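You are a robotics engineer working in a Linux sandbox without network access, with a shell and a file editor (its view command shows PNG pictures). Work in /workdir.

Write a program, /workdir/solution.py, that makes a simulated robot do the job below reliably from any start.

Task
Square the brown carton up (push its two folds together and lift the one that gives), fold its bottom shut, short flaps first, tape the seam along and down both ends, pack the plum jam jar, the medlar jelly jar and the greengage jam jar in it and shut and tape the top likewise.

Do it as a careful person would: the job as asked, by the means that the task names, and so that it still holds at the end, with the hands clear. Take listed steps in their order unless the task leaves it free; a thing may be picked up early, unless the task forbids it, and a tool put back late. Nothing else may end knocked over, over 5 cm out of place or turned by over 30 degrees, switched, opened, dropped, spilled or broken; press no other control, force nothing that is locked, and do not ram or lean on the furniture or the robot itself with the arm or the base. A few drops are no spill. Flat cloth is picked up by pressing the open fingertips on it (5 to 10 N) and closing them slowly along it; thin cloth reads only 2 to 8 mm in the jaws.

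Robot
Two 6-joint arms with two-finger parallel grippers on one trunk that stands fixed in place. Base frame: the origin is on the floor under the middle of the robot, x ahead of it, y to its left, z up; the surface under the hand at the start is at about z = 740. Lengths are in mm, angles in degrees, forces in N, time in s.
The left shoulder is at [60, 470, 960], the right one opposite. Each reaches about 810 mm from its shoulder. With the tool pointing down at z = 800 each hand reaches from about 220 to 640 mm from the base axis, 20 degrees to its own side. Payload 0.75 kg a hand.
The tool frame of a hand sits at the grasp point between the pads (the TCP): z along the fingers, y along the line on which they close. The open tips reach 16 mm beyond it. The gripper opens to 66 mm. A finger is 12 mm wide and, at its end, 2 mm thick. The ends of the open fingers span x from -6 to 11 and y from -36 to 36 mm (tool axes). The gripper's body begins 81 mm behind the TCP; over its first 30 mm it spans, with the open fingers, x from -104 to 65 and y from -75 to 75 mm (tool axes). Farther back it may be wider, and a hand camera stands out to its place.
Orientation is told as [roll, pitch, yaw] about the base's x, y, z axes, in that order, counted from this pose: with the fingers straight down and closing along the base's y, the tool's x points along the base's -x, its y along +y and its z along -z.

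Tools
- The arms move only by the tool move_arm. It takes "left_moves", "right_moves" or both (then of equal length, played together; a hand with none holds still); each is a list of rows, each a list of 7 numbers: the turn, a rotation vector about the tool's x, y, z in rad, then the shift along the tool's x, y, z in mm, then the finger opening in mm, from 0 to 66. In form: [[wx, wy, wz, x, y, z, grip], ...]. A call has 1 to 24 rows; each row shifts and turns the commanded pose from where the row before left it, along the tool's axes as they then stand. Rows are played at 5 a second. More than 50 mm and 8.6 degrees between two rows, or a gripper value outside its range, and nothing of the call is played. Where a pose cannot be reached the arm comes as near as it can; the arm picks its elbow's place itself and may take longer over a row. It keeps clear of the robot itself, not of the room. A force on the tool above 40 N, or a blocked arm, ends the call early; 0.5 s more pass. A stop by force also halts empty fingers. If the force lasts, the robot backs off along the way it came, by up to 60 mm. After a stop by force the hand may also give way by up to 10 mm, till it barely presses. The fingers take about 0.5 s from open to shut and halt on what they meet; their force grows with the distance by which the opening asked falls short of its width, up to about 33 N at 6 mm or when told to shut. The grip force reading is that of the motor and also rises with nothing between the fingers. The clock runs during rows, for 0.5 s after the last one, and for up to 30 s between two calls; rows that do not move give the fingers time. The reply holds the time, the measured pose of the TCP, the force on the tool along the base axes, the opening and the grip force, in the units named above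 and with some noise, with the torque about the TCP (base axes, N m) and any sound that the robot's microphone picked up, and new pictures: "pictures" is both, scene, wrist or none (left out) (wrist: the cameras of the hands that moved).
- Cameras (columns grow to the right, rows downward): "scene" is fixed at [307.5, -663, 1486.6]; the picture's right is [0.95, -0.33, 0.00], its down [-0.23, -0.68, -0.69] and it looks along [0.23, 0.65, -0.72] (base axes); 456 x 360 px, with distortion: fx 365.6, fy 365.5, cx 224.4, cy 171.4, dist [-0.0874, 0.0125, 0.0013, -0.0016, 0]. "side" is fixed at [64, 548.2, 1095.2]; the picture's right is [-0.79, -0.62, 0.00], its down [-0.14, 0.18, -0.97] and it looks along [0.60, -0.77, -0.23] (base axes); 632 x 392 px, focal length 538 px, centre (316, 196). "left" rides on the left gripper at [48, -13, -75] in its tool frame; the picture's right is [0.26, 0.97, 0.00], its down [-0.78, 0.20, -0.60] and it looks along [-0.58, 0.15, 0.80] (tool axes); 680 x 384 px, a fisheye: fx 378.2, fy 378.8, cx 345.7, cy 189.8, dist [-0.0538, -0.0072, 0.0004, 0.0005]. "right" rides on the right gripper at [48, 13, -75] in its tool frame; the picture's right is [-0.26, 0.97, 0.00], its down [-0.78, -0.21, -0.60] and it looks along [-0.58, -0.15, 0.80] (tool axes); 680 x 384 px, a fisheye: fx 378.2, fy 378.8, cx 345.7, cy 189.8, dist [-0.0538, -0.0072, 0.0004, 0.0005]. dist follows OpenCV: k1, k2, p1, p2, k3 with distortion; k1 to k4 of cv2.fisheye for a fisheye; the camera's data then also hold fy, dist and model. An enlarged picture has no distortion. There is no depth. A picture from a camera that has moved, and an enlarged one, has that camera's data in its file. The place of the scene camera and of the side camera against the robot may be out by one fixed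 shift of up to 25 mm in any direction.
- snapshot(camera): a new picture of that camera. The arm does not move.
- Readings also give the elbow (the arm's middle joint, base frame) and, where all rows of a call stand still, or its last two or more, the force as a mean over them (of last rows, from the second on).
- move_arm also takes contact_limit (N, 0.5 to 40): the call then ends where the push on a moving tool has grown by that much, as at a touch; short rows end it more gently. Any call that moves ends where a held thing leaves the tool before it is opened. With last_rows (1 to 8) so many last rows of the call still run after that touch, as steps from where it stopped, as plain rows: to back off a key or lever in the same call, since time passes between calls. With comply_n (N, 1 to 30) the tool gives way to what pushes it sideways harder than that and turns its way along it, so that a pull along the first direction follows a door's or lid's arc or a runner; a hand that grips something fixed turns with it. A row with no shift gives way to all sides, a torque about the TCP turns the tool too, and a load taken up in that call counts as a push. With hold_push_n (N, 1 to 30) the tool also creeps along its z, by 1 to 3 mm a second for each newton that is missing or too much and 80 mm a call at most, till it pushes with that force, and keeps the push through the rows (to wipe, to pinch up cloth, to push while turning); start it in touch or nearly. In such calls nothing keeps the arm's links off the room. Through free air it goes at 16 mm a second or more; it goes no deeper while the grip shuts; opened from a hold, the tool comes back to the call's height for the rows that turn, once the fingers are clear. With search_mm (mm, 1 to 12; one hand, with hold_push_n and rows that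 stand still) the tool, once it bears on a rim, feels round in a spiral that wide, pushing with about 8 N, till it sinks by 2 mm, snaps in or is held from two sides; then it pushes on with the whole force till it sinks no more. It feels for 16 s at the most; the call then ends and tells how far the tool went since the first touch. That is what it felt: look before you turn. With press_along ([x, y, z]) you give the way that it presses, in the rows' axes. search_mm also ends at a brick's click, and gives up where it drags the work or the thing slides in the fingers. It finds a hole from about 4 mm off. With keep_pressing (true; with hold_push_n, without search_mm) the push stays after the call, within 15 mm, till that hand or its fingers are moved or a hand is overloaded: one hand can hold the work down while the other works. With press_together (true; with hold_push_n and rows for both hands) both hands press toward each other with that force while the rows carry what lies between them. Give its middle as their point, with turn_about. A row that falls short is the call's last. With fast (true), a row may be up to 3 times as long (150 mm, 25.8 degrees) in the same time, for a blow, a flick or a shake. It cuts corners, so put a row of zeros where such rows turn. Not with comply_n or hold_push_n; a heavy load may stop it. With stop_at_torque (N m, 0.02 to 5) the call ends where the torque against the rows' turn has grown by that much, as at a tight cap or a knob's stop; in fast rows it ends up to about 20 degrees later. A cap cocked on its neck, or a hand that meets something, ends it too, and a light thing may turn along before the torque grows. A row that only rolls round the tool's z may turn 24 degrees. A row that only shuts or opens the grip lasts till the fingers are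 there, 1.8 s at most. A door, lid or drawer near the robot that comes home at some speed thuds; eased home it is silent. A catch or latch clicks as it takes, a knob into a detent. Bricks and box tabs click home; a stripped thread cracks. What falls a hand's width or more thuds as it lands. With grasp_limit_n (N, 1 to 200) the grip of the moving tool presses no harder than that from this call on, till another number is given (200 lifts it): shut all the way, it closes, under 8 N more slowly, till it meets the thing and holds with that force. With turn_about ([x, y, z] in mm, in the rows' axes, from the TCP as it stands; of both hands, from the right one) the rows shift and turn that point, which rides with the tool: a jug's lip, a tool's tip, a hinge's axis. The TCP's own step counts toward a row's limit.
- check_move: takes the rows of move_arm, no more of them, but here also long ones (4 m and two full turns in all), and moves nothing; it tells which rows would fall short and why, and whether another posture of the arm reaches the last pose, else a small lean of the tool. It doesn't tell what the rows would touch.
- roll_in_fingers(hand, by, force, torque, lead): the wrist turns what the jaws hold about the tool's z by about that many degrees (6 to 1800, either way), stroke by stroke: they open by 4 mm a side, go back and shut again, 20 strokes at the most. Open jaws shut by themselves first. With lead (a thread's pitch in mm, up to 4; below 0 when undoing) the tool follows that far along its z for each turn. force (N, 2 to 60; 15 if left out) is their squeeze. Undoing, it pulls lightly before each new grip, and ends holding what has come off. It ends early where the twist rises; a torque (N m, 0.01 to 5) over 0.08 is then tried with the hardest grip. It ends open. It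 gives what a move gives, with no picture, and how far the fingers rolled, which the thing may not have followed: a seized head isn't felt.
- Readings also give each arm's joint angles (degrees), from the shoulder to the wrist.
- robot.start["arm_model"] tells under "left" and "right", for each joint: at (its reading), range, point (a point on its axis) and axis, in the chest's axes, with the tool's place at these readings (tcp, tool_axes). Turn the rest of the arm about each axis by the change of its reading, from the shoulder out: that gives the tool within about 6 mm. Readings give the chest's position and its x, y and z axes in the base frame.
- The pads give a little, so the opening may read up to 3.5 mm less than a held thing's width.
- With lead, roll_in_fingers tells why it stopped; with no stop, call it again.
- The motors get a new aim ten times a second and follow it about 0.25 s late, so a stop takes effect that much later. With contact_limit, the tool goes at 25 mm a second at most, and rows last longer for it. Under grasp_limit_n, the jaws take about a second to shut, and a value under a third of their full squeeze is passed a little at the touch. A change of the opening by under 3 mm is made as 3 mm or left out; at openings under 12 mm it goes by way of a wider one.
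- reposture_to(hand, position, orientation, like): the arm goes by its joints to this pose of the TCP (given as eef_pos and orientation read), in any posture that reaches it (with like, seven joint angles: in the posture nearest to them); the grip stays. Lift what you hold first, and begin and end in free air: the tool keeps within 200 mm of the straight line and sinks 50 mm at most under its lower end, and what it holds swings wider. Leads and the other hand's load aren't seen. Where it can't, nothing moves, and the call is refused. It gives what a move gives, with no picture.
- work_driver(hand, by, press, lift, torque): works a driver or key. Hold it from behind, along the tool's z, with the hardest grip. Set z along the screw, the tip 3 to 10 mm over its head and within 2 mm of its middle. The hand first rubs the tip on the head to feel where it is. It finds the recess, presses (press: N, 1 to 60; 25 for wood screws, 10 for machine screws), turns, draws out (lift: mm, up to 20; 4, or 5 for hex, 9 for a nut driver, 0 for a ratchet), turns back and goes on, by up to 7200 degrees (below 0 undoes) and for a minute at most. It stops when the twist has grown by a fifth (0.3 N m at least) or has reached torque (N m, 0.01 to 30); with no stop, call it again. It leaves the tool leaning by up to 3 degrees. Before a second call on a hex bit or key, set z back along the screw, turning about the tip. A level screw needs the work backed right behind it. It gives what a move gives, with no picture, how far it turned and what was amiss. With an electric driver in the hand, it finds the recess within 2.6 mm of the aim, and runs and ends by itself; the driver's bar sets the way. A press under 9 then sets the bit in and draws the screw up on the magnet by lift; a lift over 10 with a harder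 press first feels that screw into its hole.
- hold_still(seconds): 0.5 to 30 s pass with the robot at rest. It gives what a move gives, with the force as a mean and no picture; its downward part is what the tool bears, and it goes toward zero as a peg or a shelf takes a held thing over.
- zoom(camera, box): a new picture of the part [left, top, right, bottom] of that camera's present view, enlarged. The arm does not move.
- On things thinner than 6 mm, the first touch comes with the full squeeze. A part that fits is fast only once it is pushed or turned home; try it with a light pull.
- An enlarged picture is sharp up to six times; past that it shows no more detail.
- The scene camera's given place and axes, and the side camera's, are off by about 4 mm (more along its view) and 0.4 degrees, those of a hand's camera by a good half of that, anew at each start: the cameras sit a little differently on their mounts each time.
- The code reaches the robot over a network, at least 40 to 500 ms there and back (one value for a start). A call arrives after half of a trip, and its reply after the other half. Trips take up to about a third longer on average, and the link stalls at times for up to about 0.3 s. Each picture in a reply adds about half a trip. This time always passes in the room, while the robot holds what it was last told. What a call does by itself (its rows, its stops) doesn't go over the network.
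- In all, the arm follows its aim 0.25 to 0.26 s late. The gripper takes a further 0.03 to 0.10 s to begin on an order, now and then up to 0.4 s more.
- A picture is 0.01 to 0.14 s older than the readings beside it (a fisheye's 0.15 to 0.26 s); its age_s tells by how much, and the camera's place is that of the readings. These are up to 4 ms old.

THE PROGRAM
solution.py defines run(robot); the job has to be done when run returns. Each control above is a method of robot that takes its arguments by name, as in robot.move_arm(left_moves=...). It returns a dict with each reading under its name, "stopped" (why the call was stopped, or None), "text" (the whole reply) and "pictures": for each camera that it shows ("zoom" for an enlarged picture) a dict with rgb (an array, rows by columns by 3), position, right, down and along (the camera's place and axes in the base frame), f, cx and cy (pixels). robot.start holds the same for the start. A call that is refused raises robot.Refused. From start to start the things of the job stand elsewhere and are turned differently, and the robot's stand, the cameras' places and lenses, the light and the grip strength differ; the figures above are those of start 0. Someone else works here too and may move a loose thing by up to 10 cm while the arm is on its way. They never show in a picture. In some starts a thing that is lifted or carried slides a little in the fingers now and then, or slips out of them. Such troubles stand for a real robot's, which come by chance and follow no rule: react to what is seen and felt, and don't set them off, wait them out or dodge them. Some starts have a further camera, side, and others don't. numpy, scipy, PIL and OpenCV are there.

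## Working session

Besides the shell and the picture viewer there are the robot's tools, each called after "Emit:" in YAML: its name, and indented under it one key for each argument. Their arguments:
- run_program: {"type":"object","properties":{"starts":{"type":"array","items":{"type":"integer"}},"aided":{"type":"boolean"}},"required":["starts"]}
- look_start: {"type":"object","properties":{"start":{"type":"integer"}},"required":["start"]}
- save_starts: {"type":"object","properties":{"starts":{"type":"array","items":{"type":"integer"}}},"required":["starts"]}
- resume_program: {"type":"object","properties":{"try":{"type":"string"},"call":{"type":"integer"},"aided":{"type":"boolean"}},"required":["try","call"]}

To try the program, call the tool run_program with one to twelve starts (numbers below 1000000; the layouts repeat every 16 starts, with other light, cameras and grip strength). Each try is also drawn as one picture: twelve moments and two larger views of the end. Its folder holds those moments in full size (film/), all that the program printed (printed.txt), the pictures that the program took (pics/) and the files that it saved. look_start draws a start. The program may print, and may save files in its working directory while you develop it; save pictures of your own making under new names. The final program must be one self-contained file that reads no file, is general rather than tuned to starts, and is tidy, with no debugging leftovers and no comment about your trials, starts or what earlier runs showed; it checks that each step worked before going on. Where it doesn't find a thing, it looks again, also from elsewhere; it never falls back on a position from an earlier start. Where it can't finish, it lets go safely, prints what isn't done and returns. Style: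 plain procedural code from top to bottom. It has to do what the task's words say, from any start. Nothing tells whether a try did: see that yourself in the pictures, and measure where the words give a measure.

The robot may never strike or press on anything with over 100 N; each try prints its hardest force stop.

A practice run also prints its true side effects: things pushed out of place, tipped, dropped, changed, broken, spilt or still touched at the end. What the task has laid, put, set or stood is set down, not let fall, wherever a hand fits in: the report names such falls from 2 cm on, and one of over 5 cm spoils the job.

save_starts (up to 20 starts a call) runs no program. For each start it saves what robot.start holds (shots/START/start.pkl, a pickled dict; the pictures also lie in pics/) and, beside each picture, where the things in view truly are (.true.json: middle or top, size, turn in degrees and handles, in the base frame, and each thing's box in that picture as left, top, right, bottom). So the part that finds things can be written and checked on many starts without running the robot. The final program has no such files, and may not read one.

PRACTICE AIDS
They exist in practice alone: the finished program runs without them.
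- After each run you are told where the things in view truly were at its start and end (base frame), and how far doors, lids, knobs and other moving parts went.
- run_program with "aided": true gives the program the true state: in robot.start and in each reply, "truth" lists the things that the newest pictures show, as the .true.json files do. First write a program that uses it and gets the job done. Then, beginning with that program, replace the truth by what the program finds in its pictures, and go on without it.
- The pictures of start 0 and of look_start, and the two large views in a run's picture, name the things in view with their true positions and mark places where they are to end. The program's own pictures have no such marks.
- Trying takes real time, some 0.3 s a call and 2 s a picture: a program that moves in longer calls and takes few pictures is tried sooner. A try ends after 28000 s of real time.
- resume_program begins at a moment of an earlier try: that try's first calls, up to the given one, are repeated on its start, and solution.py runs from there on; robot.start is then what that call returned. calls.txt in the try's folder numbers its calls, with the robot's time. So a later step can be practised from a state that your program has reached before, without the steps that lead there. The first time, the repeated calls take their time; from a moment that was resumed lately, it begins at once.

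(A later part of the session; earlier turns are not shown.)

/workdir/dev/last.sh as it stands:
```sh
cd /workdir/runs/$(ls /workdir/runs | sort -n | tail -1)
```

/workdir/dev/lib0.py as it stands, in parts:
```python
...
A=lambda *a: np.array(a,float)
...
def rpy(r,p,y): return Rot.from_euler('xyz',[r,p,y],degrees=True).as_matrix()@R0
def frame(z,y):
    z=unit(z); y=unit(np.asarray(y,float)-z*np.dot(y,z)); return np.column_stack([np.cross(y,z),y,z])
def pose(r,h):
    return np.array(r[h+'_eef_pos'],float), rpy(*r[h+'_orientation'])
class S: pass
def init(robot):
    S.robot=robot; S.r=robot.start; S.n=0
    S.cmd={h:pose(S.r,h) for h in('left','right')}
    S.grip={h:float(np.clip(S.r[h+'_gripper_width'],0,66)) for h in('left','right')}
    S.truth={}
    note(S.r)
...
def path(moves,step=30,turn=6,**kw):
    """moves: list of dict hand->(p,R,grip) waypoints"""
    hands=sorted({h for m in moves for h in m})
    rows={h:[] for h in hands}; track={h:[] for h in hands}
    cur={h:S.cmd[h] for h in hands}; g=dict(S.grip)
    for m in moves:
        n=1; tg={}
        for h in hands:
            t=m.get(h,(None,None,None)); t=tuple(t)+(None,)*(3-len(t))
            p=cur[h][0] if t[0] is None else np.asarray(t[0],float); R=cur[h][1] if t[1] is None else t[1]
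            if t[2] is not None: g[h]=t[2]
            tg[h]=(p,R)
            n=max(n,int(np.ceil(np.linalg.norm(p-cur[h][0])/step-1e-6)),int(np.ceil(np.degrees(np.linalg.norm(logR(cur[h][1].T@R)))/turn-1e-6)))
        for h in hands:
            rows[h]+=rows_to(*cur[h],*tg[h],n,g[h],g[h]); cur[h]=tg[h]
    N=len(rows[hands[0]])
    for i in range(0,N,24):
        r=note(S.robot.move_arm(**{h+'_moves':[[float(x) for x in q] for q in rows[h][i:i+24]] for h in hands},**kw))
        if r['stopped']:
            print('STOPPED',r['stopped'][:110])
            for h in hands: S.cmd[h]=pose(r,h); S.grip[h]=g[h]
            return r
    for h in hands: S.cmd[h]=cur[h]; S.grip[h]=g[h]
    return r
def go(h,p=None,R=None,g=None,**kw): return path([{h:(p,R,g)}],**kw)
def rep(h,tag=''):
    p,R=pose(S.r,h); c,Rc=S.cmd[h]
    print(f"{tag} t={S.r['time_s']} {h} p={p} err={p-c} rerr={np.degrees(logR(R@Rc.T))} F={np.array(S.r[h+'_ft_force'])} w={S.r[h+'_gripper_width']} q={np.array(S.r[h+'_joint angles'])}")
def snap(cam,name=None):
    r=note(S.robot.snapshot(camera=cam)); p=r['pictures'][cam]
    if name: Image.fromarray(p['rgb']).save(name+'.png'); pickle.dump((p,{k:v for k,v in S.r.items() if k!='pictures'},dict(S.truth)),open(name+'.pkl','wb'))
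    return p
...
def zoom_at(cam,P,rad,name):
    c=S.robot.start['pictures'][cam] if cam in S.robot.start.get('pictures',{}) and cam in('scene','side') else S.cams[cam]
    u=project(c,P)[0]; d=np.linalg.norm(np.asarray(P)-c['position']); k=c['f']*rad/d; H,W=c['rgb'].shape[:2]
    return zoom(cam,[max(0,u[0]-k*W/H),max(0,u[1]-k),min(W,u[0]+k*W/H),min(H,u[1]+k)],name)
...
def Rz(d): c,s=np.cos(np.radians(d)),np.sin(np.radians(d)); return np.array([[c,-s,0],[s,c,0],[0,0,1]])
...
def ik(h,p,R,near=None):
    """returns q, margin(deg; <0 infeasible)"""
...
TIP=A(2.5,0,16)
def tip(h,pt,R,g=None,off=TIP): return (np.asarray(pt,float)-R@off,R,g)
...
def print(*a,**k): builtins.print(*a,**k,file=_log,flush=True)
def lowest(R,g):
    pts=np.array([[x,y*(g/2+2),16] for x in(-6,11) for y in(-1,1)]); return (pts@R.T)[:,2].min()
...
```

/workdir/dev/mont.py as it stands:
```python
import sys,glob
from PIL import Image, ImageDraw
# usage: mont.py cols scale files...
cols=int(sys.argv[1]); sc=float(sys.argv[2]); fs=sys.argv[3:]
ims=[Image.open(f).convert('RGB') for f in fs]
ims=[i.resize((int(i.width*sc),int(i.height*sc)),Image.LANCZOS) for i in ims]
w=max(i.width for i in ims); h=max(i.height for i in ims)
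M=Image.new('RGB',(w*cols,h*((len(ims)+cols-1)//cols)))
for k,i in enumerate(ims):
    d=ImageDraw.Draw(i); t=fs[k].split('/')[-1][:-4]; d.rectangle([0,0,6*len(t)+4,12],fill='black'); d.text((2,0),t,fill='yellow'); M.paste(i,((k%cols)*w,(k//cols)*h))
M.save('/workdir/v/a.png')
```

```bash
cd /workdir; . dev/last.sh; pwd; cat log.txt | sed 's/ lb=.*bt=[0-9?-]*//; s/in=.*//' | cut -c1-200
```

```text
/workdir/runs/007_start2
STOPPED stopped in row 12 (left hand): the force on the tool changed by as much as was asked; the commanded pose now l
touch left [408.3  47.9 756.6] low 737.9 F [-1.3, 0.7, 1.8] True
STOPPED stopped in row 6 (right hand): the force on the tool changed by as much as was asked; the commanded pose now l
touch right [ 480.5 -321.1  767.8] low 748.6 F [0.4, -0.6, -0.6] True
touch t 13.9  lw=2 rw=2 bw=178 c=[430.0, -60.0, 743.0] yaw=-78.0 tilt=1 
     l err [2.  0.  5.3] F [-0.7  1.4  2.3] w 65.9
     r err [ 1.6 -7.6 -3.4] F [ 4.4 -2.3 -2.5] w 30.2
touch t 16.2  lw=2 rw=2 bw=178 c=[431.0, -60.0, 742.0] yaw=-79.0 tilt=0 
     l err [2.6 0.3 5.4] F [-0.7  2.2  5.1] w 65.9
     r err [-0.5 -2.2 -3.9] F [ 4.6 -0.4 -2.6] w 29.9
p t 18.0  lw=2 rw=2 bw=178 c=[431.0, -60.0, 742.0] yaw=-79.0 tilt=0 
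     l err [2.6 0.3 5.3] F [-0.7  1.6  5.6] w 65.9
     r err [ 0.2 -1.7 -4.6] F [ 5.3  0.9 -2.9] w 29.9
2.0
p t 19.8  lw=2 rw=2 bw=178 c=[431.0, -60.0, 742.0] yaw=-79.0 tilt=0 
     l err [2.6 0.3 5.3] F [-1.6  2.2  5.8] w 65.9
     r err [ 0.2 -2.3 -4.3] F [ 5.5 -0.1 -3.8] w 29.9
2.0
p t 21.6  lw=2 rw=2 bw=178 c=[431.0, -60.0, 742.0] yaw=-79.0 tilt=0 
     l err [2.6 0.3 5.3] F [-1.   3.   6.8] w 65.9
     r err [-0.3 -2.5 -5. ] F [ 3.8  1.  -3.1] w 29.9
2.0
p t 23.5  lw=2 rw=2 bw=178 c=[431.0, -60.0, 742.0] yaw=-79.0 tilt=0 
     l err [2.6 0.3 5.3] F [-1.   2.9  6.3] w 65.9
     r err [-1.1 -3.2 -6.2] F [ 3.2 -0.2 -2.8] w 29.9
2.0
p t 25.3  lw=2 rw=2 bw=178 c=[431.0, -60.0, 742.0] yaw=-79.0 tilt=0 
     l err [2.6 0.3 5.3] F [-0.8  2.9  5.2] w 65.9
     r err [-0.9 -4.1 -6. ] F [ 3.   0.1 -3.1] w 29.9
2.0
rel t 29.6  lw=2 rw=2 bw=178 c=[431.0, -60.0, 742.0] yaw=-79.0 tilt=0 
     l err [2.6 0.3 5.3] F [-1.   1.8  6. ] w 65.9
     r err [-0.  -0.5 -3.3] F [ 2.7  1.3 -3.8] w 29.9
STOPPED stopped in row 10 (left hand): the force on the tool changed by as much as was asked; the commanded pose now l
touch left [407.   60.  759.2] low 739.9 F [0.1, -0.9, 0.6] True
STOPPED stopped in row 8 (right hand): the force on the tool changed by as much as was asked; the commanded pose now l
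touch right [ 478.9 -319.7  767.1] low 748.0 F [-0.1, 0.0, -1.5] True
touch t 42.1  lw=2 rw=2 bw=178 c=[430.0, -52.0, 742.0] yaw=-79.0 tilt=0 
     l err [ 0.8 -0.4  5.2] F [-2.5  5.6  7.8] w 65.9
     r err [ 0.8 -2.9 -3.7] F [ 4.4 -0.8 -3.7] w 29.9
touch t 44.3  lw=2 rw=2 bw=178 c=[430.0, -51.0, 742.0] yaw=-79.0 tilt=0 
     l err [ 0.8 -0.4  5.2] F [-4.   6.4  7.3] w 65.9
     r err [ 0.8 -2.1 -4.2] F [ 5.5  0.4 -3. ] w 29.9
p t 46.1  lw=2 rw=2 bw=178 c=[430.0, -51.0, 742.0] yaw=-79.0 tilt=0 
     l err [ 0.8 -0.4  5.2] F [-4.   4.8  7.5] w 65.9
     r err [ 0.8 -2.  -4.1] F [ 5.3  0.6 -3.2] w 29.9
2.0
p t 48.0  lw=2 rw=2 bw=178 c=[430.0, -51.0, 742.0] yaw=-79.0 tilt=0 
     l err [ 0.8 -0.4  5.2] F [-4.5  6.3  7. ] w 65.9
     r err [ 0.6 -1.5 -3.7] F [ 4.7  0.9 -3.3] w 29.9
2.0
p t 49.8  lw=2 rw=2 bw=178 c=[430.0, -51.0, 742.0] yaw=-79.0 tilt=0 
     l err [ 0.8 -0.4  5.2] F [-4.4  5.8  8. ] w 65.9
     r err [ 0.1 -2.  -4.2] F [ 5.6  0.7 -2.8] w 29.9
2.0
p t 51.6  lw=2 rw=2 bw=178 c=[430.0, -51.0, 742.0] yaw=-79.0 tilt=0 
     l err [ 0.8 -0.4  5.2] F [-3.9  6.1  8.1] w 65.9
     r err [-0.9 -1.5 -4.3] F [ 4.2 -0.5 -2.7] w 29.9
2.0
p t 53.5  lw=2 rw=2 bw=178 c=[430.0, -51.0, 742.0] yaw=-79.0 tilt=0 
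     l err [ 0.8 -0.4  5.1] F [-4.3  6.   8.4] w 65.9
     r err [-1.5 -3.  -5.5] F [ 2.8  0.1 -2.7] w 29.9
2.0
rel t 57.8  lw=2 rw=2 bw=178 c=[430.0, -51.0, 742.0] yaw=-79.0 tilt=0 
     l err [ 0.8 -0.4  5.1] F [-4.3  6.5  7.9] w 65.9
     r err [ 0.8  1.3 -4.1] F [ 3.9  0.8 -3.8] w 29.9
```

```bash
cd /workdir
cat >> dev/lib0.py <<'E'
def down(h,z=740):
    for i in range(4):
        p,R=S.cmd[h]; low=p[2]+lowest(R,S.grip[h])
        go(h,p-Z*(low-z+10),step=3,contact_limit=5); p,R=pose(S.r,h); low=p[2]+lowest(R,S.grip[h])
        if low<z+3: break
    print('down',h,i,'low %.1f'%low); return low
_obs=obs
def o1(tag,cam='side'):
    S.truth={}; snap(cam,'%02d_%s'%(S.n,tag)); S.n+=1; T=S.truth; c=T.get('brown carton',{})
    w=[T['brown carton '+k+' wall']['now'] for k in('left','right','back') if 'brown carton '+k+' wall' in T]
    print(tag,w[:1],c.get('centre'),c.get('yaw'),c.get('tilt'),*[(h[0],np.round(pose(S.r,h)[0]-S.cmd[h][0]).tolist(),np.round(S.r[h+'_ft_force']).tolist()) for h in('left','right')])
E
sed -i "s/print('STOPPED',r\['stopped'\]\[:110\])/'as was asked' in r['stopped'] or print('STOPPED',r['stopped'][:110])/" dev/lib0.py
cat > dev/e2.py <<'E'
def run(robot):
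    init(robot)
    c=A(429,-66,740); yaw=-78
    for tl,tr in ((18,20),(45,20),(18,40)):
        eL=Rz(yaw)[:,0]; eT=Rz(yaw)[:,1]; FL=c-100*eL; CR=c+100*eL
        def Rt(s,t): return frame(s*eL*np.sin(np.radians(t))-Z*np.cos(np.radians(t)),s*eT)
        RL=Rt(1,tl); RR=Rt(-1,tr)
        pl=FL-15*eL; pr=CR+165*eL
        path([{'left':tip('left',pl+60*Z,RL,66),'right':tip('right',pr+60*Z,RR,30)}])
        path([{'left':tip('left',pl+25*Z,RL),'right':tip('right',pr+25*Z,RR)}],step=10)
        down('left'); down('right'); go('left',S.cmd['left'][0]-8*Z)
        go('right',S.cmd['right'][0]-50*eL,step=4); o1('touch')
        go('right',S.cmd['right'][0]-15*eL+15*Z,step=4); o1('touch')
        for i in range(5):
            r=go('right',S.cmd['right'][0]-10*eL+3*Z,step=4); o1('p')
            if r['stopped']: break
        zoom_at('side',FL,60,'z%d%d'%(tl,tr))
        p=pose(S.r,'right')[0]
        go('right',A(p[0],p[1],768)+5*eL,step=5); go('right',S.cmd['right'][0]+25*eL+10*Z,step=5); o1('rel')
        path([{h:(S.cmd[h][0]+50*Z,) for h in('left','right')}])
        c=A(*S.truth['brown carton']['centre'][:2],740); yaw=S.truth['brown carton']['yaw']
E
cat dev/lib0.py dev/e2.py > solution.py
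```

```text
(no output)
```

Emit:
run_program:
  starts: [2]
  aided: true

```text
start 2: the program ran to its end; ended at 88 s after 69 calls; force stops 0; side effects: none; picture: runs/008_start2/film.png
truly, at the start (base frame, mm): brown carton middle [429.0, -66.0, 742.0], turned -78.0 degrees; plum jam jar middle [284.0, 167.0, 772.0], turned -147.0 degrees; brown carton inside top [388.0, -75.0, 813.0], turned -78.0 degrees; medlar jelly jar middle [421.0, 375.0, 772.0], turned 125.0 degrees; greengage jam jar middle [491.0, 258.0, 772.0], turned -63.0 degrees; brown carton left bottom flap middle [345.0, -53.0, 748.0], turned to 0.0 degrees (shut 90.0, open 0.0); brown carton front bottom flap middle [347.0, -83.0, 742.0], turned to 0.0 degrees (shut 90.0, open 0.0); brown carton left wall middle [423.0, -36.0, 748.0], turned to 2.0 degrees (shut 90.0, open 0.0); brown carton left top flap middle [501.0, -20.0, 748.0], turned to 0.0 degrees (shut 90.0, open 0.0); brown carton front top flap middle [511.0, -48.0, 742.0], turned to 0.0 degrees (shut 90.0, open 0.0); brown carton back bottom flap middle [377.0, -220.0, 751.0], turned to 0.0 degrees (shut 90.0, open 0.0); brown carton back wall middle [458.0, -203.0, 751.0], turned to 178.0 degrees (shut 90.0, open 0.0); brown carton right bottom flap middle [387.0, -249.0, 744.0], turned to -0.0 degrees (shut 90.0, open 0.0); brown carton right wall middle [465.0, -232.0, 744.0], turned to 2.0 degrees (shut 90.0, open 0.0); brown carton back top flap middle [540.0, -185.0, 751.0], turned to 0.0 degrees (shut 90.0, open 0.0); leaflet middle [753.0, -96.0, 873.0], turned -97.0 degrees
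truly, at the end (base frame, mm): brown carton middle [426.0, 9.0, 742.0], turned -79.0 degrees; plum jam jar middle [284.0, 167.0, 772.0], turned -147.0 degrees; brown carton inside top [384.0, 1.0, 813.0], turned -79.0 degrees; medlar jelly jar middle [421.0, 375.0, 772.0], turned 125.0 degrees; greengage jam jar middle [491.0, 258.0, 772.0], turned -63.0 degrees; brown carton left wall middle [420.0, 39.0, 748.0], turned to 2.0 degrees (shut 90.0, open 0.0); brown carton left bottom flap middle [341.0, 23.0, 748.0], turned to 0.0 degrees (shut 90.0, open 0.0); brown carton right wall middle [460.0, -158.0, 744.0], turned to 2.0 degrees (shut 90.0, open 0.0); brown carton left top flap middle [498.0, 55.0, 748.0], turned to 0.0 degrees (shut 90.0, open 0.0); brown carton back wall middle [454.0, -128.0, 751.0], turned to 178.0 degrees (shut 90.0, open 0.0); brown carton front bottom flap middle [344.0, -8.0, 742.0], turned to 0.1 degrees (shut 90.0, open 0.0); brown carton right top flap middle [538.0, -142.0, 744.0], turned to -0.0 degrees (shut 90.0, open 0.0); brown carton front top flap middle [508.0, 26.0, 742.0], turned to 0.0 degrees (shut 90.0, open 0.0); brown carton right bottom flap middle [381.0, -173.0, 744.0], turned to 0.0 degrees (shut 90.0, open 0.0); brown carton back top flap middle [536.0, -111.0, 750.0], turned to 0.1 degrees (shut 90.0, open 0.0); brown carton back bottom flap middle [371.0, -145.0, 750.0], turned to 0.1 degrees (shut 90.0, open 0.0)
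truly, parts that move: brown carton left bottom flap turns from 90 (shut) to 0 (open) degrees: 0 at the start, 0 to 0 on the way, 0 at the end; brown carton front bottom flap turns from 90 (shut) to 0 (open) degrees: 0 at the start, 0 to 0.1 on the way, 0.1 at the end; brown carton left wall turns from 90 (shut) to 0 (open) degrees: 2 at the start, 2 to 2 on the way, 2 at the end; brown carton left top flap turns from 90 (shut) to 0 (open) degrees: 0 at the start, 0 to 0 on the way, 0 at the end; brown carton front top flap turns from 90 (shut) to 0 (open) degrees: 0 at the start, 0 to 0 on the way, 0 at the end; brown carton back bottom flap turns from 90 (shut) to 0 (open) degrees: 0 at the start, 0 to 0.1 on the way, 0.1 at the end; brown carton back wall turns from 90 (shut) to 0 (open) degrees: 178 at the start, 178 to 178 on the way, 178 at the end; brown carton right bottom flap turns from 90 (shut) to 0 (open) degrees: -0 at the start, -0 to -0 on the way, 0 at the end
```

```bash
cd /workdir; . dev/last.sh; pwd; cat log.txt | sed 's/\.0//g' | cut -c1-200
```

```text
/workdir/runs/008_start2
down left 0 low 738
down right 0 low 738.7
touch [2] [429, -56, 742] -79 0 ('l', [0, -0, 8], [-4, 7, 10]) ('r', [5, -21, -0], [-4, -9, 6])
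touch [2] [429, -56, 743] -79 1 ('l', [0, -0, 8], [-6, 8, 12]) ('r', [9, -35, -12], [3, -10, -4])
p [2] [430, -55, 744] -79 1 ('l', [0, 0, 8], [-7, 8, 12]) ('r', [13, -45, -13], [2, -14, -4])
p [2] [431, -55, 744] -78 1 ('l', [0, 0, 8], [-7, 9, 12]) ('r', [18, -54, -13], [2, -16, -3])
STOPPED stopped in row 3 (right hand): the arm was blocked (hand on something outside); the commanded pose is now the 
p [2] [431, -54, 745] -78 2 ('l', [1, 1, 8], [-0, 1, 5]) ('r', [0, 0, 0], [0, -0, -0])
rel [2] [432, -54, 742] -78 0 ('l', [1, 1, 8], [-0, 0, -0]) ('r', [-3, 1, -8], [4, 1, -4])
down left 0 low 740.3
down right 0 low 738.5
touch [2] [430, -39, 742] -79 0 ('l', [1, 0, 18], [-4, 7, 10]) ('r', [2, -14, 0], [-2, -5, 1])
touch [2] [430, -39, 743] -79 1 ('l', [1, 0, 18], [-5, 8, 12]) ('r', [6, -28, -12], [2, -9, -3])
p [2] [431, -38, 744] -78 1 ('l', [1, 1, 18], [-5, 8, 12]) ('r', [10, -38, -12], [2, -11, -2])
p [2] [432, -38, 745] -78 2 ('l', [1, 1, 18], [-6, 9, 13]) ('r', [15, -47, -12], [3, -13, -4])
p [2] [433, -37, 746] -77 2 ('l', [1, 1, 18], [-7, 9, 13]) ('r', [21, -55, -12], [4, -16, -3])
STOPPED stopped in row 3 (right hand): the arm was blocked (hand on something outside); the commanded pose is now the 
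p [2] [434, -36, 747] -76 3 ('l', [1, 1, 18], [-2, 3, 3]) ('r', [0, 0, 0], [0, -0, -0])
rel [2] [434, -37, 742] -76 0 ('l', [1, 1, 18], [-0, -0, -1]) ('r', [-1, 1, -6], [5, 1, -2])
down left 3 low 752
down right 0 low 738.1
touch [2] [431, -12, 742] -78 0 ('l', [3, 1, 26], [-1, 1, 2]) ('r', [5, -2, 0], [6, 1, 3])
touch [2] [430, -1, 742] -79 0 ('l', [3, 1, 26], [-2, 1, 2]) ('r', [1, -3, -7], [6, 1, -3])
p [2] [428, 3, 742] -79 0 ('l', [3, 1, 25], [-2, 2, 2]) ('r', [1, -5, -7], [5, -0, -3])
p [2] [426, 9, 742] -79 0 ('l', [3, 1, 25], [-2, 2, 2]) ('r', [0, -3, -8], [4, 1, -3])
p [2] [426, 9, 742] -79 0 ('l', [3, 1, 25], [-1, 1, 2]) ('r', [-0, -4, -9], [5, 1, -4])
p [2] [426, 9, 742] -79 0 ('l', [3, 1, 25], [-2, 0, 2]) ('r', [-1, -4, -9], [5, 1, -3])
p [2] [426, 9, 742] -79 0 ('l', [3, 1, 25], [-1, 0, 2]) ('r', [-2, -3, -10], [3, 1, -4])
rel [2] [426, 9, 742] -79 0 ('l', [3, 1, 25], [-1, 0, 1]) ('r', [3, 1, -5], [3, 1, -2])
```

```bash
cd /workdir; cat > dev/e2.py <<'E'
def run(robot):
    init(robot)
    c=A(305,-30,740); yaw=-90;  eL=Rz(yaw)[:,0]; eT=Rz(yaw)[:,1]; FL=c-100*eL; CR=c+100*eL
    for k,P in (('fl',FL+118*eT+20*eL),('mid',FL+118*eT+170*eL),('br',FL+118*eT+320*eL)): zoom_at('side',P+5*Z,28,k)
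    zoom_at('side',FL+340*eL,45,'br2')
    go('right',A(420,-380,800),rpy(0,0,0),0)
    r=go('right',S.cmd['right'][0]-60*Z,step=3,contact_limit=5); print(r['text'][:500]); print(r['stopped'])
    for i in range(2): r=go('right'); rep('right')
    r=go('right',S.cmd['right'][0]+30*Z);rep('right')
    r=go('right',S.cmd['right'][0]-10*Z);rep('right')
    print(robot.check_move(right_moves=[[0,0,0,-400,0,0,0]])['text'])
E
cat dev/lib0.py dev/e2.py > solution.py
```

```text
(no output)
```

Emit:
run_program:
  starts: [15]

```text
start 15: the program ran to its end; ended at 11 s after 11 calls; force stops 0; side effects: none; picture: runs/009_start15/film.png
truly, at the start (base frame, mm): brown carton middle [305.0, -30.0, 742.0], turned -90.0 degrees; plum jam jar middle [423.0, 109.0, 772.0], turned -175.0 degrees; brown carton inside top [263.0, -30.0, 813.0], turned -90.0 degrees; medlar jelly jar middle [442.0, 321.0, 772.0], turned -161.0 degrees; greengage jam jar middle [529.0, 125.0, 772.0], turned -35.0 degrees; brown carton left wall middle [305.0, 0.0, 748.0], turned to 2.0 degrees (shut 90.0, open 0.0); brown carton left bottom flap middle [225.0, 0.0, 748.0], turned to 0.0 degrees (shut 90.0, open 0.0); brown carton front bottom flap middle [221.0, -30.0, 742.0], turned to 0.0 degrees (shut 90.0, open 0.0); brown carton back wall middle [305.0, -170.0, 751.0], turned to 178.0 degrees (shut 90.0, open 0.0); brown carton back bottom flap middle [221.0, -170.0, 751.0], turned to 0.0 degrees (shut 90.0, open 0.0); brown carton left top flap middle [385.0, 0.0, 748.0], turned to 0.0 degrees (shut 90.0, open 0.0); brown carton front top flap middle [389.0, -30.0, 742.0], turned to 0.0 degrees (shut 90.0, open 0.0); brown carton right wall middle [305.0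, -200.0, 744.0], turned to 2.0 degrees (shut 90.0, open 0.0); brown carton back top flap middle [389.0, -170.0, 751.0], turned to 0.0 degrees (shut 90.0, open 0.0); brown carton right bottom flap middle [225.0, -200.0, 744.0], turned to -0.0 degrees (shut 90.0, open 0.0); brown carton right top flap middle [385.0, -200.0, 744.0], turned to -0.0 degrees (shut 90.0, open 0.0)
truly, at the end (base frame, mm): brown carton middle [305.0, -30.0, 742.0], turned -90.0 degrees; plum jam jar middle [423.0, 109.0, 772.0], turned -175.0 degrees; brown carton inside top [263.0, -30.0, 813.0], turned -90.0 degrees; medlar jelly jar middle [442.0, 321.0, 772.0], turned -161.0 degrees; greengage jam jar middle [529.0, 125.0, 772.0], turned -35.0 degrees; red tape gun middle [389.0, -443.0, 769.0], turned 9.0 degrees; brown carton right top flap middle [385.0, -200.0, 744.0], turned to -0.0 degrees (shut 90.0, open 0.0); brown carton back top flap middle [389.0, -170.0, 751.0], turned to 0.0 degrees (shut 90.0, open 0.0); brown carton right wall middle [305.0, -200.0, 744.0], turned to 2.0 degrees (shut 90.0, open 0.0); brown carton back wall middle [305.0, -170.0, 751.0], turned to 178.0 degrees (shut 90.0, open 0.0); brown carton right bottom flap middle [225.0, -200.0, 744.0], turned to -0.0 degrees (shut 90.0, open 0.0); brown carton back bottom flap middle [221.0, -170.0, 751.0], turned to 0.0 degrees (shut 90.0, open 0.0); brown carton front top flap middle [389.0, -30.0, 742.0], turned to 0.0 degrees (shut 90.0, open 0.0); brown carton left top flap middle [385.0, 0.0, 748.0], turned to 0.0 degrees (shut 90.0, open 0.0); leaflet middle [704.0, -100.0, 873.0], turned -90.0 degrees; brown carton left wall middle [305.0, 0.0, 748.0], turned to 2.0 degrees (shut 90.0, open 0.0)
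truly, parts that move: brown carton left wall turns from 90 (shut) to 0 (open) degrees: 2 at the start, 2 to 2 on the way, 2 at the end; brown carton left bottom flap turns from 90 (shut) to 0 (open) degrees: 0 at the start, 0 to 0 on the way, 0 at the end; brown carton front bottom flap turns from 90 (shut) to 0 (open) degrees: 0 at the start, 0 to 0 on the way, 0 at the end; brown carton back wall turns from 90 (shut) to 0 (open) degrees: 178 at the start, 178 to 178 on the way, 178 at the end; brown carton back bottom flap turns from 90 (shut) to 0 (open) degrees: 0 at the start, 0 to 0 on the way, 0 at the end; brown carton left top flap turns from 90 (shut) to 0 (open) degrees: 0 at the start, 0 to 0 on the way, 0 at the end; brown carton front top flap turns from 90 (shut) to 0 (open) degrees: 0 at the start, 0 to 0 on the way, 0 at the end; brown carton right wall turns from 90 (shut) to 0 (open) degrees: 2 at the start, 2 to 2 on the way, 2 at the end
```

```bash
cd /workdir; . dev/last.sh; pwd; cat log.txt | grep -v '^left' | cut -c1-400;  python3 ../../dev/mont.py 2 1 fl.png mid.png br.png br2.png
```

```text
/workdir/runs/009_start15
time_s: 6.8
right_eef_pos: [420.8, -373.3, 797.9]
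right_orientation: [1.1, 0.1, 0.1]
right_ft_force: [-1.3, -0.7, -1.0]
right_wrist_torque: [0.02, -0.19, -0.01]
right_gripper_width: 0.0
right_grip_force: 25.6
right
stopped in row 3 (right hand): the force on the tool changed by as much as was asked; the commanded pose now lies on the row's line, as far along as the tool got
 t=7.7 right p=[ 420.7 -373.3  798. ] err=[-0.1  0.   0.1] rerr=[-0.   0.1 -0. ] F=[-1.  -0.1 -1.6] w=0.0 q=[ 14.5  22.    0.  114.7   1.6  43.3  13.2]
 t=8.7 right p=[ 420.8 -373.2  798.1] err=[0.  0.1 0.2] rerr=[-0.   0.1 -0. ] F=[-0.8  0.9 -1.3] w=0.0 q=[ 14.5  21.9   0.  114.7   1.6  43.3  13.2]
 t=9.6 right p=[ 416.9 -374.   824.2] err=[-3.9 -0.7 -3.7] rerr=[-0.1  0.8  0. ] F=[-1.   0.2 -3.3] w=0.0 q=[ 14.4  18.3   0.  114.2   1.6  48.3  13.2]
 t=10.5 right p=[ 420.3 -373.1  824.3] err=[-0.5  0.2  6.4] rerr=[ 0.1 -0.1 -0. ] F=[-2.6  0.5  2. ] w=0.0 q=[ 14.4  18.2   0.  114.1   1.6  47.3  13.2]
right hand would fall short: row 1 (row 1: joint 2 at its end (1 is at the shoulder); short by 164.0 mm and 0.0 degrees; no clear posture reaches the last pose from here)
```

View /workdir/v/a.png

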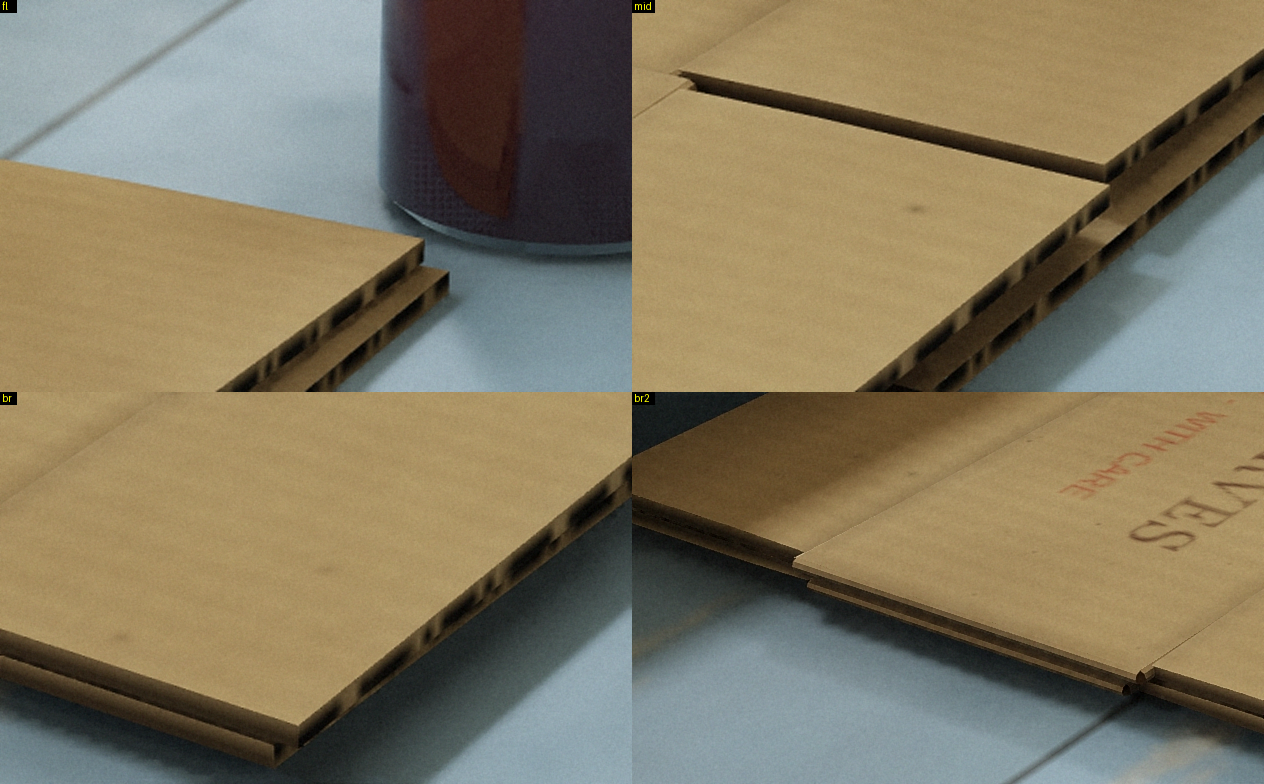

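```bash
cd /workdir
python3 - <<'E'
s=open('/workdir/dev/lib0.py').read()
s=s.replace("for h in hands: S.cmd[h]=pose(r,h); S.grip[h]=g[h]\n","for h in hands: S.cmd[h]=pose(r,h); S.grip[h]=g[h]\n            if 'as was asked' not in r['stopped']:\n                for h in S.cmd: S.cmd[h]=pose(r,h)\n")
open('/workdir/dev/lib0.py','w').write(s)
E
cat > dev/e2.py <<'E'
def run(robot):
    init(robot)
    c=A(305,-30,740); yaw=-90
    for tl,tr,lift in ((25,45,0),(25,45,25),(50,45,10)):
        eL=Rz(yaw)[:,0]; eT=Rz(yaw)[:,1]; FL=c-100*eL; CR=c+100*eL
        def Rt(s,t): return frame(s*eL*np.sin(np.radians(t))-Z*np.cos(np.radians(t)),s*eT)
        RL=Rt(1,tl); RR=Rt(-1,tr)
        pl=FL-18*eL; pr=CR+168*eL
        path([{'left':tip('left',pl+80*Z,RL,50),'right':tip('right',pr+80*Z,RR,50)}])
        path([{'left':tip('left',pl+25*Z,RL),'right':tip('right',pr+25*Z,RR)}],step=10)
        down('left'); down('right'); go('left',S.cmd['left'][0]-8*Z)
        go('right',S.cmd['right'][0]-55*eL-2*Z,step=4); o1('touch')
        path([{'right':(S.cmd['right'][0]-10*eL+lift*Z,),'left':(S.cmd['left'][0]+10*eL,)}],step=4); o1('touch')
        for i in range(6):
            r=path([{'right':(S.cmd['right'][0]-8*eL,),'left':(S.cmd['left'][0]+6*eL,)}],step=3); o1('p')
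            if r['stopped']: break
        p=pose(S.r,'right')[0]
        path([{'right':(A(p[0],p[1],768)+5*eL,),'left':(pose(S.r,'left')[0],)}],step=5); go('right',S.cmd['right'][0]+25*eL+10*Z,step=5); o1('rel')
        path([{h:(S.cmd[h][0]+50*Z,) for h in('left','right')}])
        c=A(*S.truth['brown carton']['centre'][:2],740); yaw=S.truth['brown carton']['yaw']
E
cat dev/lib0.py dev/e2.py > solution.py
```

```text
(no output)
```

Emit:
run_program:
  starts: [15]
  aided: true

```text
start 15: the program ran to its end; ended at 89 s after 64 calls; force stops 5, the hardest at 49 N; side effects: none; picture: runs/010_start15/film.png
truly, at the start (base frame, mm): brown carton middle [305.0, -30.0, 742.0], turned -90.0 degrees; plum jam jar middle [423.0, 109.0, 772.0], turned -175.0 degrees; brown carton inside top [263.0, -30.0, 813.0], turned -90.0 degrees; medlar jelly jar middle [442.0, 321.0, 772.0], turned -161.0 degrees; greengage jam jar middle [529.0, 125.0, 772.0], turned -35.0 degrees; brown carton left wall middle [305.0, 0.0, 748.0], turned to 2.0 degrees (shut 90.0, open 0.0); brown carton left bottom flap middle [225.0, 0.0, 748.0], turned to 0.0 degrees (shut 90.0, open 0.0); brown carton front bottom flap middle [221.0, -30.0, 742.0], turned to 0.0 degrees (shut 90.0, open 0.0); brown carton back wall middle [305.0, -170.0, 751.0], turned to 178.0 degrees (shut 90.0, open 0.0); brown carton back bottom flap middle [221.0, -170.0, 751.0], turned to 0.0 degrees (shut 90.0, open 0.0); brown carton left top flap middle [385.0, 0.0, 748.0], turned to 0.0 degrees (shut 90.0, open 0.0); brown carton front top flap middle [389.0, -30.0, 742.0], turned to 0.0 degrees (shut 90.0, open 0.0); brown carton right wall middle [305.0, -200.0, 744.0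], turned to 2.0 degrees (shut 90.0, open 0.0); brown carton back top flap middle [389.0, -170.0, 751.0], turned to 0.0 degrees (shut 90.0, open 0.0); brown carton right bottom flap middle [225.0, -200.0, 744.0], turned to -0.0 degrees (shut 90.0, open 0.0); brown carton right top flap middle [385.0, -200.0, 744.0], turned to -0.0 degrees (shut 90.0, open 0.0)
truly, at the end (base frame, mm): brown carton middle [338.0, 15.0, 742.0], turned -96.0 degrees; plum jam jar middle [427.0, 132.0, 772.0], turned -168.0 degrees; brown carton inside top [296.0, 19.0, 813.0], turned -96.0 degrees; medlar jelly jar middle [442.0, 321.0, 772.0], turned -161.0 degrees; greengage jam jar middle [529.0, 125.0, 772.0], turned -35.0 degrees; brown carton left wall middle [341.0, 45.0, 748.0], turned to 2.0 degrees (shut 90.0, open 0.0); brown carton left bottom flap middle [262.0, 53.0, 748.0], turned to 0.0 degrees (shut 90.0, open 0.0); brown carton right wall middle [322.0, -154.0, 744.0], turned to 2.0 degrees (shut 90.0, open 0.0); brown carton left top flap middle [421.0, 37.0, 748.0], turned to 0.0 degrees (shut 90.0, open 0.0); brown carton front bottom flap middle [255.0, 23.0, 742.0], turned to 0.2 degrees (shut 90.0, open 0.0); brown carton right top flap middle [401.0, -162.0, 744.0], turned to 0.1 degrees (shut 90.0, open 0.0); brown carton back wall middle [325.0, -124.0, 751.0], turned to 178.0 degrees (shut 90.0, open 0.0); brown carton right bottom flap middle [242.0, -146.0, 744.0], turned to 0.0 degrees (shut 90.0, open 0.0); brown carton front top flap middle [422.0, 7.0, 742.0], turned to 0.3 degrees (shut 90.0, open 0.0); brown carton back top flap middle [408.0, -132.0, 751.0], turned to 0.0 degrees (shut 90.0, open 0.0); brown carton back bottom flap middle [241.0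, -116.0, 751.0], turned to 0.0 degrees (shut 90.0, open 0.0)
truly, parts that move: brown carton left wall turns from 90 (shut) to 0 (open) degrees: 2 at the start, 2 to 6.8 on the way, 2 at the end; brown carton left bottom flap turns from 90 (shut) to 0 (open) degrees: 0 at the start, 0 to 0 on the way, 0 at the end; brown carton front bottom flap turns from 90 (shut) to 0 (open) degrees: 0 at the start, 0 to 0.2 on the way, 0.2 at the end; brown carton back wall turns from 90 (shut) to 0 (open) degrees: 178 at the start, 173.2 to 178 on the way, 178 at the end; brown carton back bottom flap turns from 90 (shut) to 0 (open) degrees: 0 at the start, 0 to 0 on the way, 0 at the end; brown carton left top flap turns from 90 (shut) to 0 (open) degrees: 0 at the start, 0 to 0.2 on the way, 0 at the end; brown carton front top flap turns from 90 (shut) to 0 (open) degrees: 0 at the start, 0 to 0.3 on the way, 0.3 at the end; brown carton right wall turns from 90 (shut) to 0 (open) degrees: 2 at the start, 2 to 6.8 on the way, 2 at the end
```

```bash
cd /workdir; . dev/last.sh; pwd; cat log.txt | sed 's/\.0//g' | cut -c1-200
```

```text
/workdir/runs/010_start15
down left 0 low 739.6
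down right 3 low 747.7
touch [2] [315, -12, 743] -90 0 ('l', [8, 3, 8], [-2, 8, 12]) ('r', [9, -13, 2], [-5, -17, 18])
STOPPED stopped in row 3 (right hand): the force on the tool passed its limit at 42 N (the readings are from after the
touch [2.9] [319, -12, 742] -90 0 ('l', [0, 0, 0], [1, -0, 2]) ('r', [0, 0, 0], [1, -1, 0])
p [2.9] [322, -12, 743] -90 0 ('l', [0, 7, 0], [-1, 7, 3]) ('r', [1, -8, 0], [-0, -9, 8])
p [3] [323, -12, 742] -90 0 ('l', [1, 12, 0], [-7, 18, 12]) ('r', [2, -16, -0], [-7, -24, 22])
STOPPED stopped in row 3 (right hand): the force on the tool passed its limit at 49 N (the readings are from after the
p [3.1] [323, -12, 742] -90 0 ('l', [0, 0, 0], [-2, 4, 7]) ('r', [0, 0, 0], [-1, -2, 5])
rel [2] [323, -13, 742] -90 0 ('l', [0, -0, 0], [-0, 0, 1]) ('r', [0, -0, -4], [2, -1, -4])
down left 0 low 739.9
down right 3 low 747.6
touch [2.3] [321, 1, 743] -91 0 ('l', [7, 2, 8], [-3, 8, 12]) ('r', [8, -13, 2], [-3, -15, 16])
touch [6.8] [321, 1, 742] -91 0 ('l', [8, 11, 8], [-11, 25, 27]) ('r', [9, -22, -12], [2, -18, -4])
STOPPED stopped in row 3 (left hand): the force on the tool passed its limit at 42 N (the readings are from after the 
p [5.4] [321, 0, 743] -92 1 ('l', [0, 0, 0], [1, 0, 1]) ('r', [0, 0, 0], [0, -1, -2])
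rel [2] [322, -1, 742] -91 0 ('l', [0, 0, -0], [1, -1, 1]) ('r', [-1, 1, -3], [2, 1, -5])
down left 0 low 741.1
down right 3 low 747.8
touch [2] [330, 16, 742] -95 0 ('l', [1, -0, 8], [-6, 10, 18]) ('r', [9, -12, 2], [-4, -13, 12])
STOPPED stopped in row 4 (left hand): the force on the tool passed its limit at 43 N (the readings are from after the 
touch [2] [332, 16, 742] -95 0 ('l', [0, 0, 0], [-1, 1, 2]) ('r', [0, 0, 0], [1, 1, 1])
p [2] [332, 16, 742] -95 0 ('l', [1, 6, 0], [-5, 8, 5]) ('r', [-1, -8, -1], [-3, -9, 7])
p [2] [335, 16, 742] -94 0 ('l', [3, 12, -0], [-8, 19, 14]) ('r', [4, -16, -1], [-4, -18, 12])
p [2] [336, 15, 742] -95 0 ('l', [6, 18, -0], [-11, 28, 21]) ('r', [6, -25, -1], [-9, -28, 21])
STOPPED stopped in row 3 (right hand): the force on the tool passed its limit at 43 N (the readings are from after the
p [2] [338, 15, 742] -96 0 ('l', [0, 0, 0], [-1, 2, 3]) ('r', [0, 0, 0], [0, -1, 2])
rel [2] [338, 15, 742] -96 0 ('l', [0, 0, 0], [0, -0, 1]) ('r', [-1, 2, -4], [3, 1, -4])
```

```bash
cd /workdir
cat >> dev/lib0.py <<'E'
def flat_truth():
    S.truth={}; snap('side'); 
    if 'brown carton' not in S.truth: snap('scene')
    t=S.truth['brown carton']; yaw=t['yaw']; eL=Rz(yaw)[:,0]; c=A(*t['centre'][:2],740)
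    return c-100*eL,eL,Rz(yaw)[:,1],yaw
def drag_flat(mid,yaw1):
    FL,eL,eT,yaw=flat_truth(); R=frame(-Z,-eT); p=FL+240*eL
    go('right',*tip('right',p+60*Z,R,66)); go('right',*tip('right',p+30*Z,R),step=10); down('right',752); go('right',S.cmd['right'][0]-4*Z)
    go('right',A(*(A(*mid,0)+70*Rz(yaw1)[:,0])[:2],S.cmd['right'][0][2])-A(1,1,0)*(Rz(yaw1-yaw)@R@TIP),Rz(yaw1-yaw)@R,step=8,turn=2)
    go('right',S.cmd['right'][0]+50*Z)
E
cat > dev/e2.py <<'E'
def run(robot):
    init(robot)
    drag_flat((340,-10),-90)
    for lm,tl,tr in (('c',50,45),('c',50,35),('c',50,55),('o',22,45),('o',22,35),('o',28,52)):
        FL,eL,eT,yaw=flat_truth(); CR=FL+200*eL
        if FL[1]>190: drag_flat((340,-10),-90); FL,eL,eT,yaw=flat_truth(); CR=FL+200*eL
        print('=====',lm,tl,tr)
        def Rt(s,t): return frame(s*eL*np.sin(np.radians(t))-Z*np.cos(np.radians(t)),s*eT)
        RL=Rt(1,tl); RR=Rt(-1,tr)
        if lm=='c': RL=RL@Rz(90) if ik('left',FL+20*Z,RL@Rz(90))[1]>ik('left',FL+20*Z,RL@Rz(-90))[1] else RL@Rz(-90)
        pl=FL-14*eL; pr=CR+168*eL
        path([{'left':tip('left',pl+80*Z,RL,50 if lm=='o' else 0),'right':tip('right',pr+80*Z,RR,50)}])
        path([{'left':tip('left',pl+25*Z,RL),'right':tip('right',pr+25*Z,RR)}],step=10)
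        down('left'); down('right'); go('left',S.cmd['left'][0]-3*Z)
        go('right',S.cmd['right'][0]-55*eL-1*Z,step=4)
        path([{'right':(S.cmd['right'][0]-8*eL+24*Z,),'left':(S.cmd['left'][0]+4*eL,)}],step=4); o1('touch')
        for i in range(5):
            r=path([{'right':(S.cmd['right'][0]-9*eL+1*Z,),'left':(S.cmd['left'][0]+2*eL,)}],step=3); o1('p')
            if r['stopped'] or S.truth['brown carton left wall']['now']>4: break
        p=pose(S.r,'right')[0]
        path([{'right':(A(p[0],p[1],768)+5*eL,),'left':(pose(S.r,'left')[0],)}],step=5); go('right',S.cmd['right'][0]+25*eL+10*Z,step=5)
        path([{h:(S.cmd[h][0]+50*Z,) for h in('left','right')}])
E
cat dev/lib0.py dev/e2.py > solution.py
```

```text
(no output)
```

Emit:
run_program:
  starts: [4]
  aided: true

```text
start 4: the program ran to its end; ended at 232 s after 147 calls; force stops 2, the hardest at 48 N; side effects: none; picture: runs/011_start4/film.png
truly, at the start (base frame, mm): brown carton middle [395.0, 4.0, 742.0], turned -79.0 degrees; plum jam jar middle [576.0, 185.0, 772.0], turned -12.0 degrees; brown carton inside top [353.0, -4.0, 813.0], turned -79.0 degrees; medlar jelly jar middle [343.0, 278.0, 772.0], turned -140.0 degrees; greengage jam jar middle [433.0, 246.0, 772.0], turned 154.0 degrees; brown carton left bottom flap middle [310.0, 18.0, 748.0], turned to 0.0 degrees (shut 90.0, open 0.0); brown carton front bottom flap middle [312.0, -12.0, 742.0], turned to 0.0 degrees (shut 90.0, open 0.0); brown carton left wall middle [389.0, 33.0, 748.0], turned to 2.0 degrees (shut 90.0, open 0.0); brown carton back bottom flap middle [339.0, -149.0, 751.0], turned to 0.0 degrees (shut 90.0, open 0.0); brown carton back wall middle [421.0, -134.0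, 751.0], turned to 178.0 degrees (shut 90.0, open 0.0); brown carton left top flap middle [467.0, 49.0, 748.0], turned to 0.0 degrees (shut 90.0, open 0.0); brown carton front top flap middle [477.0, 20.0, 742.0], turned to 0.0 degrees (shut 90.0, open 0.0); brown carton right bottom flap middle [348.0, -178.0, 744.0], turned to -0.0 degrees (shut 90.0, open 0.0); brown carton right wall middle [427.0, -163.0, 744.0], turned to 2.0 degrees (shut 90.0, open 0.0); brown carton back top flap middle [503.0, -118.0, 751.0], turned to 0.0 degrees (shut 90.0, open 0.0); brown carton right top flap middle [505.0, -148.0, 744.0], turned to -0.0 degrees (shut 90.0, open 0.0)
truly, at the end (base frame, mm): brown carton middle [351.0, 59.0, 742.0], turned -89.0 degrees; plum jam jar middle [576.0, 185.0, 772.0], turned -12.0 degrees; brown carton inside top [309.0, 58.0, 813.0], turned -89.0 degrees; medlar jelly jar middle [337.0, 290.0, 772.0], turned -136.0 degrees; greengage jam jar middle [458.0, 249.0, 772.0], turned 133.0 degrees; brown carton right wall middle [356.0, -111.0, 744.0], turned to 2.0 degrees (shut 90.0, open 0.0); brown carton left wall middle [351.0, 89.0, 748.0], turned to 2.0 degrees (shut 90.0, open 0.0); brown carton right bottom flap middle [276.0, -113.0, 744.0], turned to 0.4 degrees (shut 90.0, open 0.0); brown carton back wall middle [355.0, -81.0, 751.0], turned to 178.0 degrees (shut 90.0, open 0.0); brown carton back bottom flap middle [271.0, -83.0, 751.0], turned to 0.0 degrees (shut 90.0, open 0.0); brown carton left bottom flap middle [271.0, 87.0, 748.0], turned to -0.1 degrees (shut 90.0, open 0.0); brown carton left top flap middle [431.0, 91.0, 748.0], turned to -0.0 degrees (shut 90.0, open 0.0); brown carton right top flap middle [436.0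, -109.0, 744.0], turned to 0.1 degrees (shut 90.0, open 0.0); brown carton front bottom flap middle [268.0, 57.0, 742.0], turned to 0.3 degrees (shut 90.0, open 0.0); brown carton back top flap middle [439.0, -78.0, 750.0], turned to 0.1 degrees (shut 90.0, open 0.0); brown carton front top flap middle [435.0, 61.0, 742.0], turned to 0.3 degrees (shut 90.0, open 0.0)
truly, parts that move: brown carton left bottom flap turns from 90 (shut) to 0 (open) degrees: 0 at the start, -0.1 to 0.1 on the way, -0.1 at the end; brown carton front bottom flap turns from 90 (shut) to 0 (open) degrees: 0 at the start, 0 to 0.7 on the way, 0.3 at the end; brown carton left wall turns from 90 (shut) to 0 (open) degrees: 2 at the start, 2 to 5.8 on the way, 2 at the end; brown carton back bottom flap turns from 90 (shut) to 0 (open) degrees: 0 at the start, -0.1 to 0 on the way, 0 at the end; brown carton back wall turns from 90 (shut) to 0 (open) degrees: 178 at the start, 174.2 to 178 on the way, 178 at the end; brown carton left top flap turns from 90 (shut) to 0 (open) degrees: 0 at the start, 0 to 0.1 on the way, -0 at the end; brown carton front top flap turns from 90 (shut) to 0 (open) degrees: 0 at the start, 0 to 0.4 on the way, 0.3 at the end; brown carton right bottom flap turns from 90 (shut) to 0 (open) degrees: -0 at the start, -0 to 0.5 on the way, 0.4 at the end
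```

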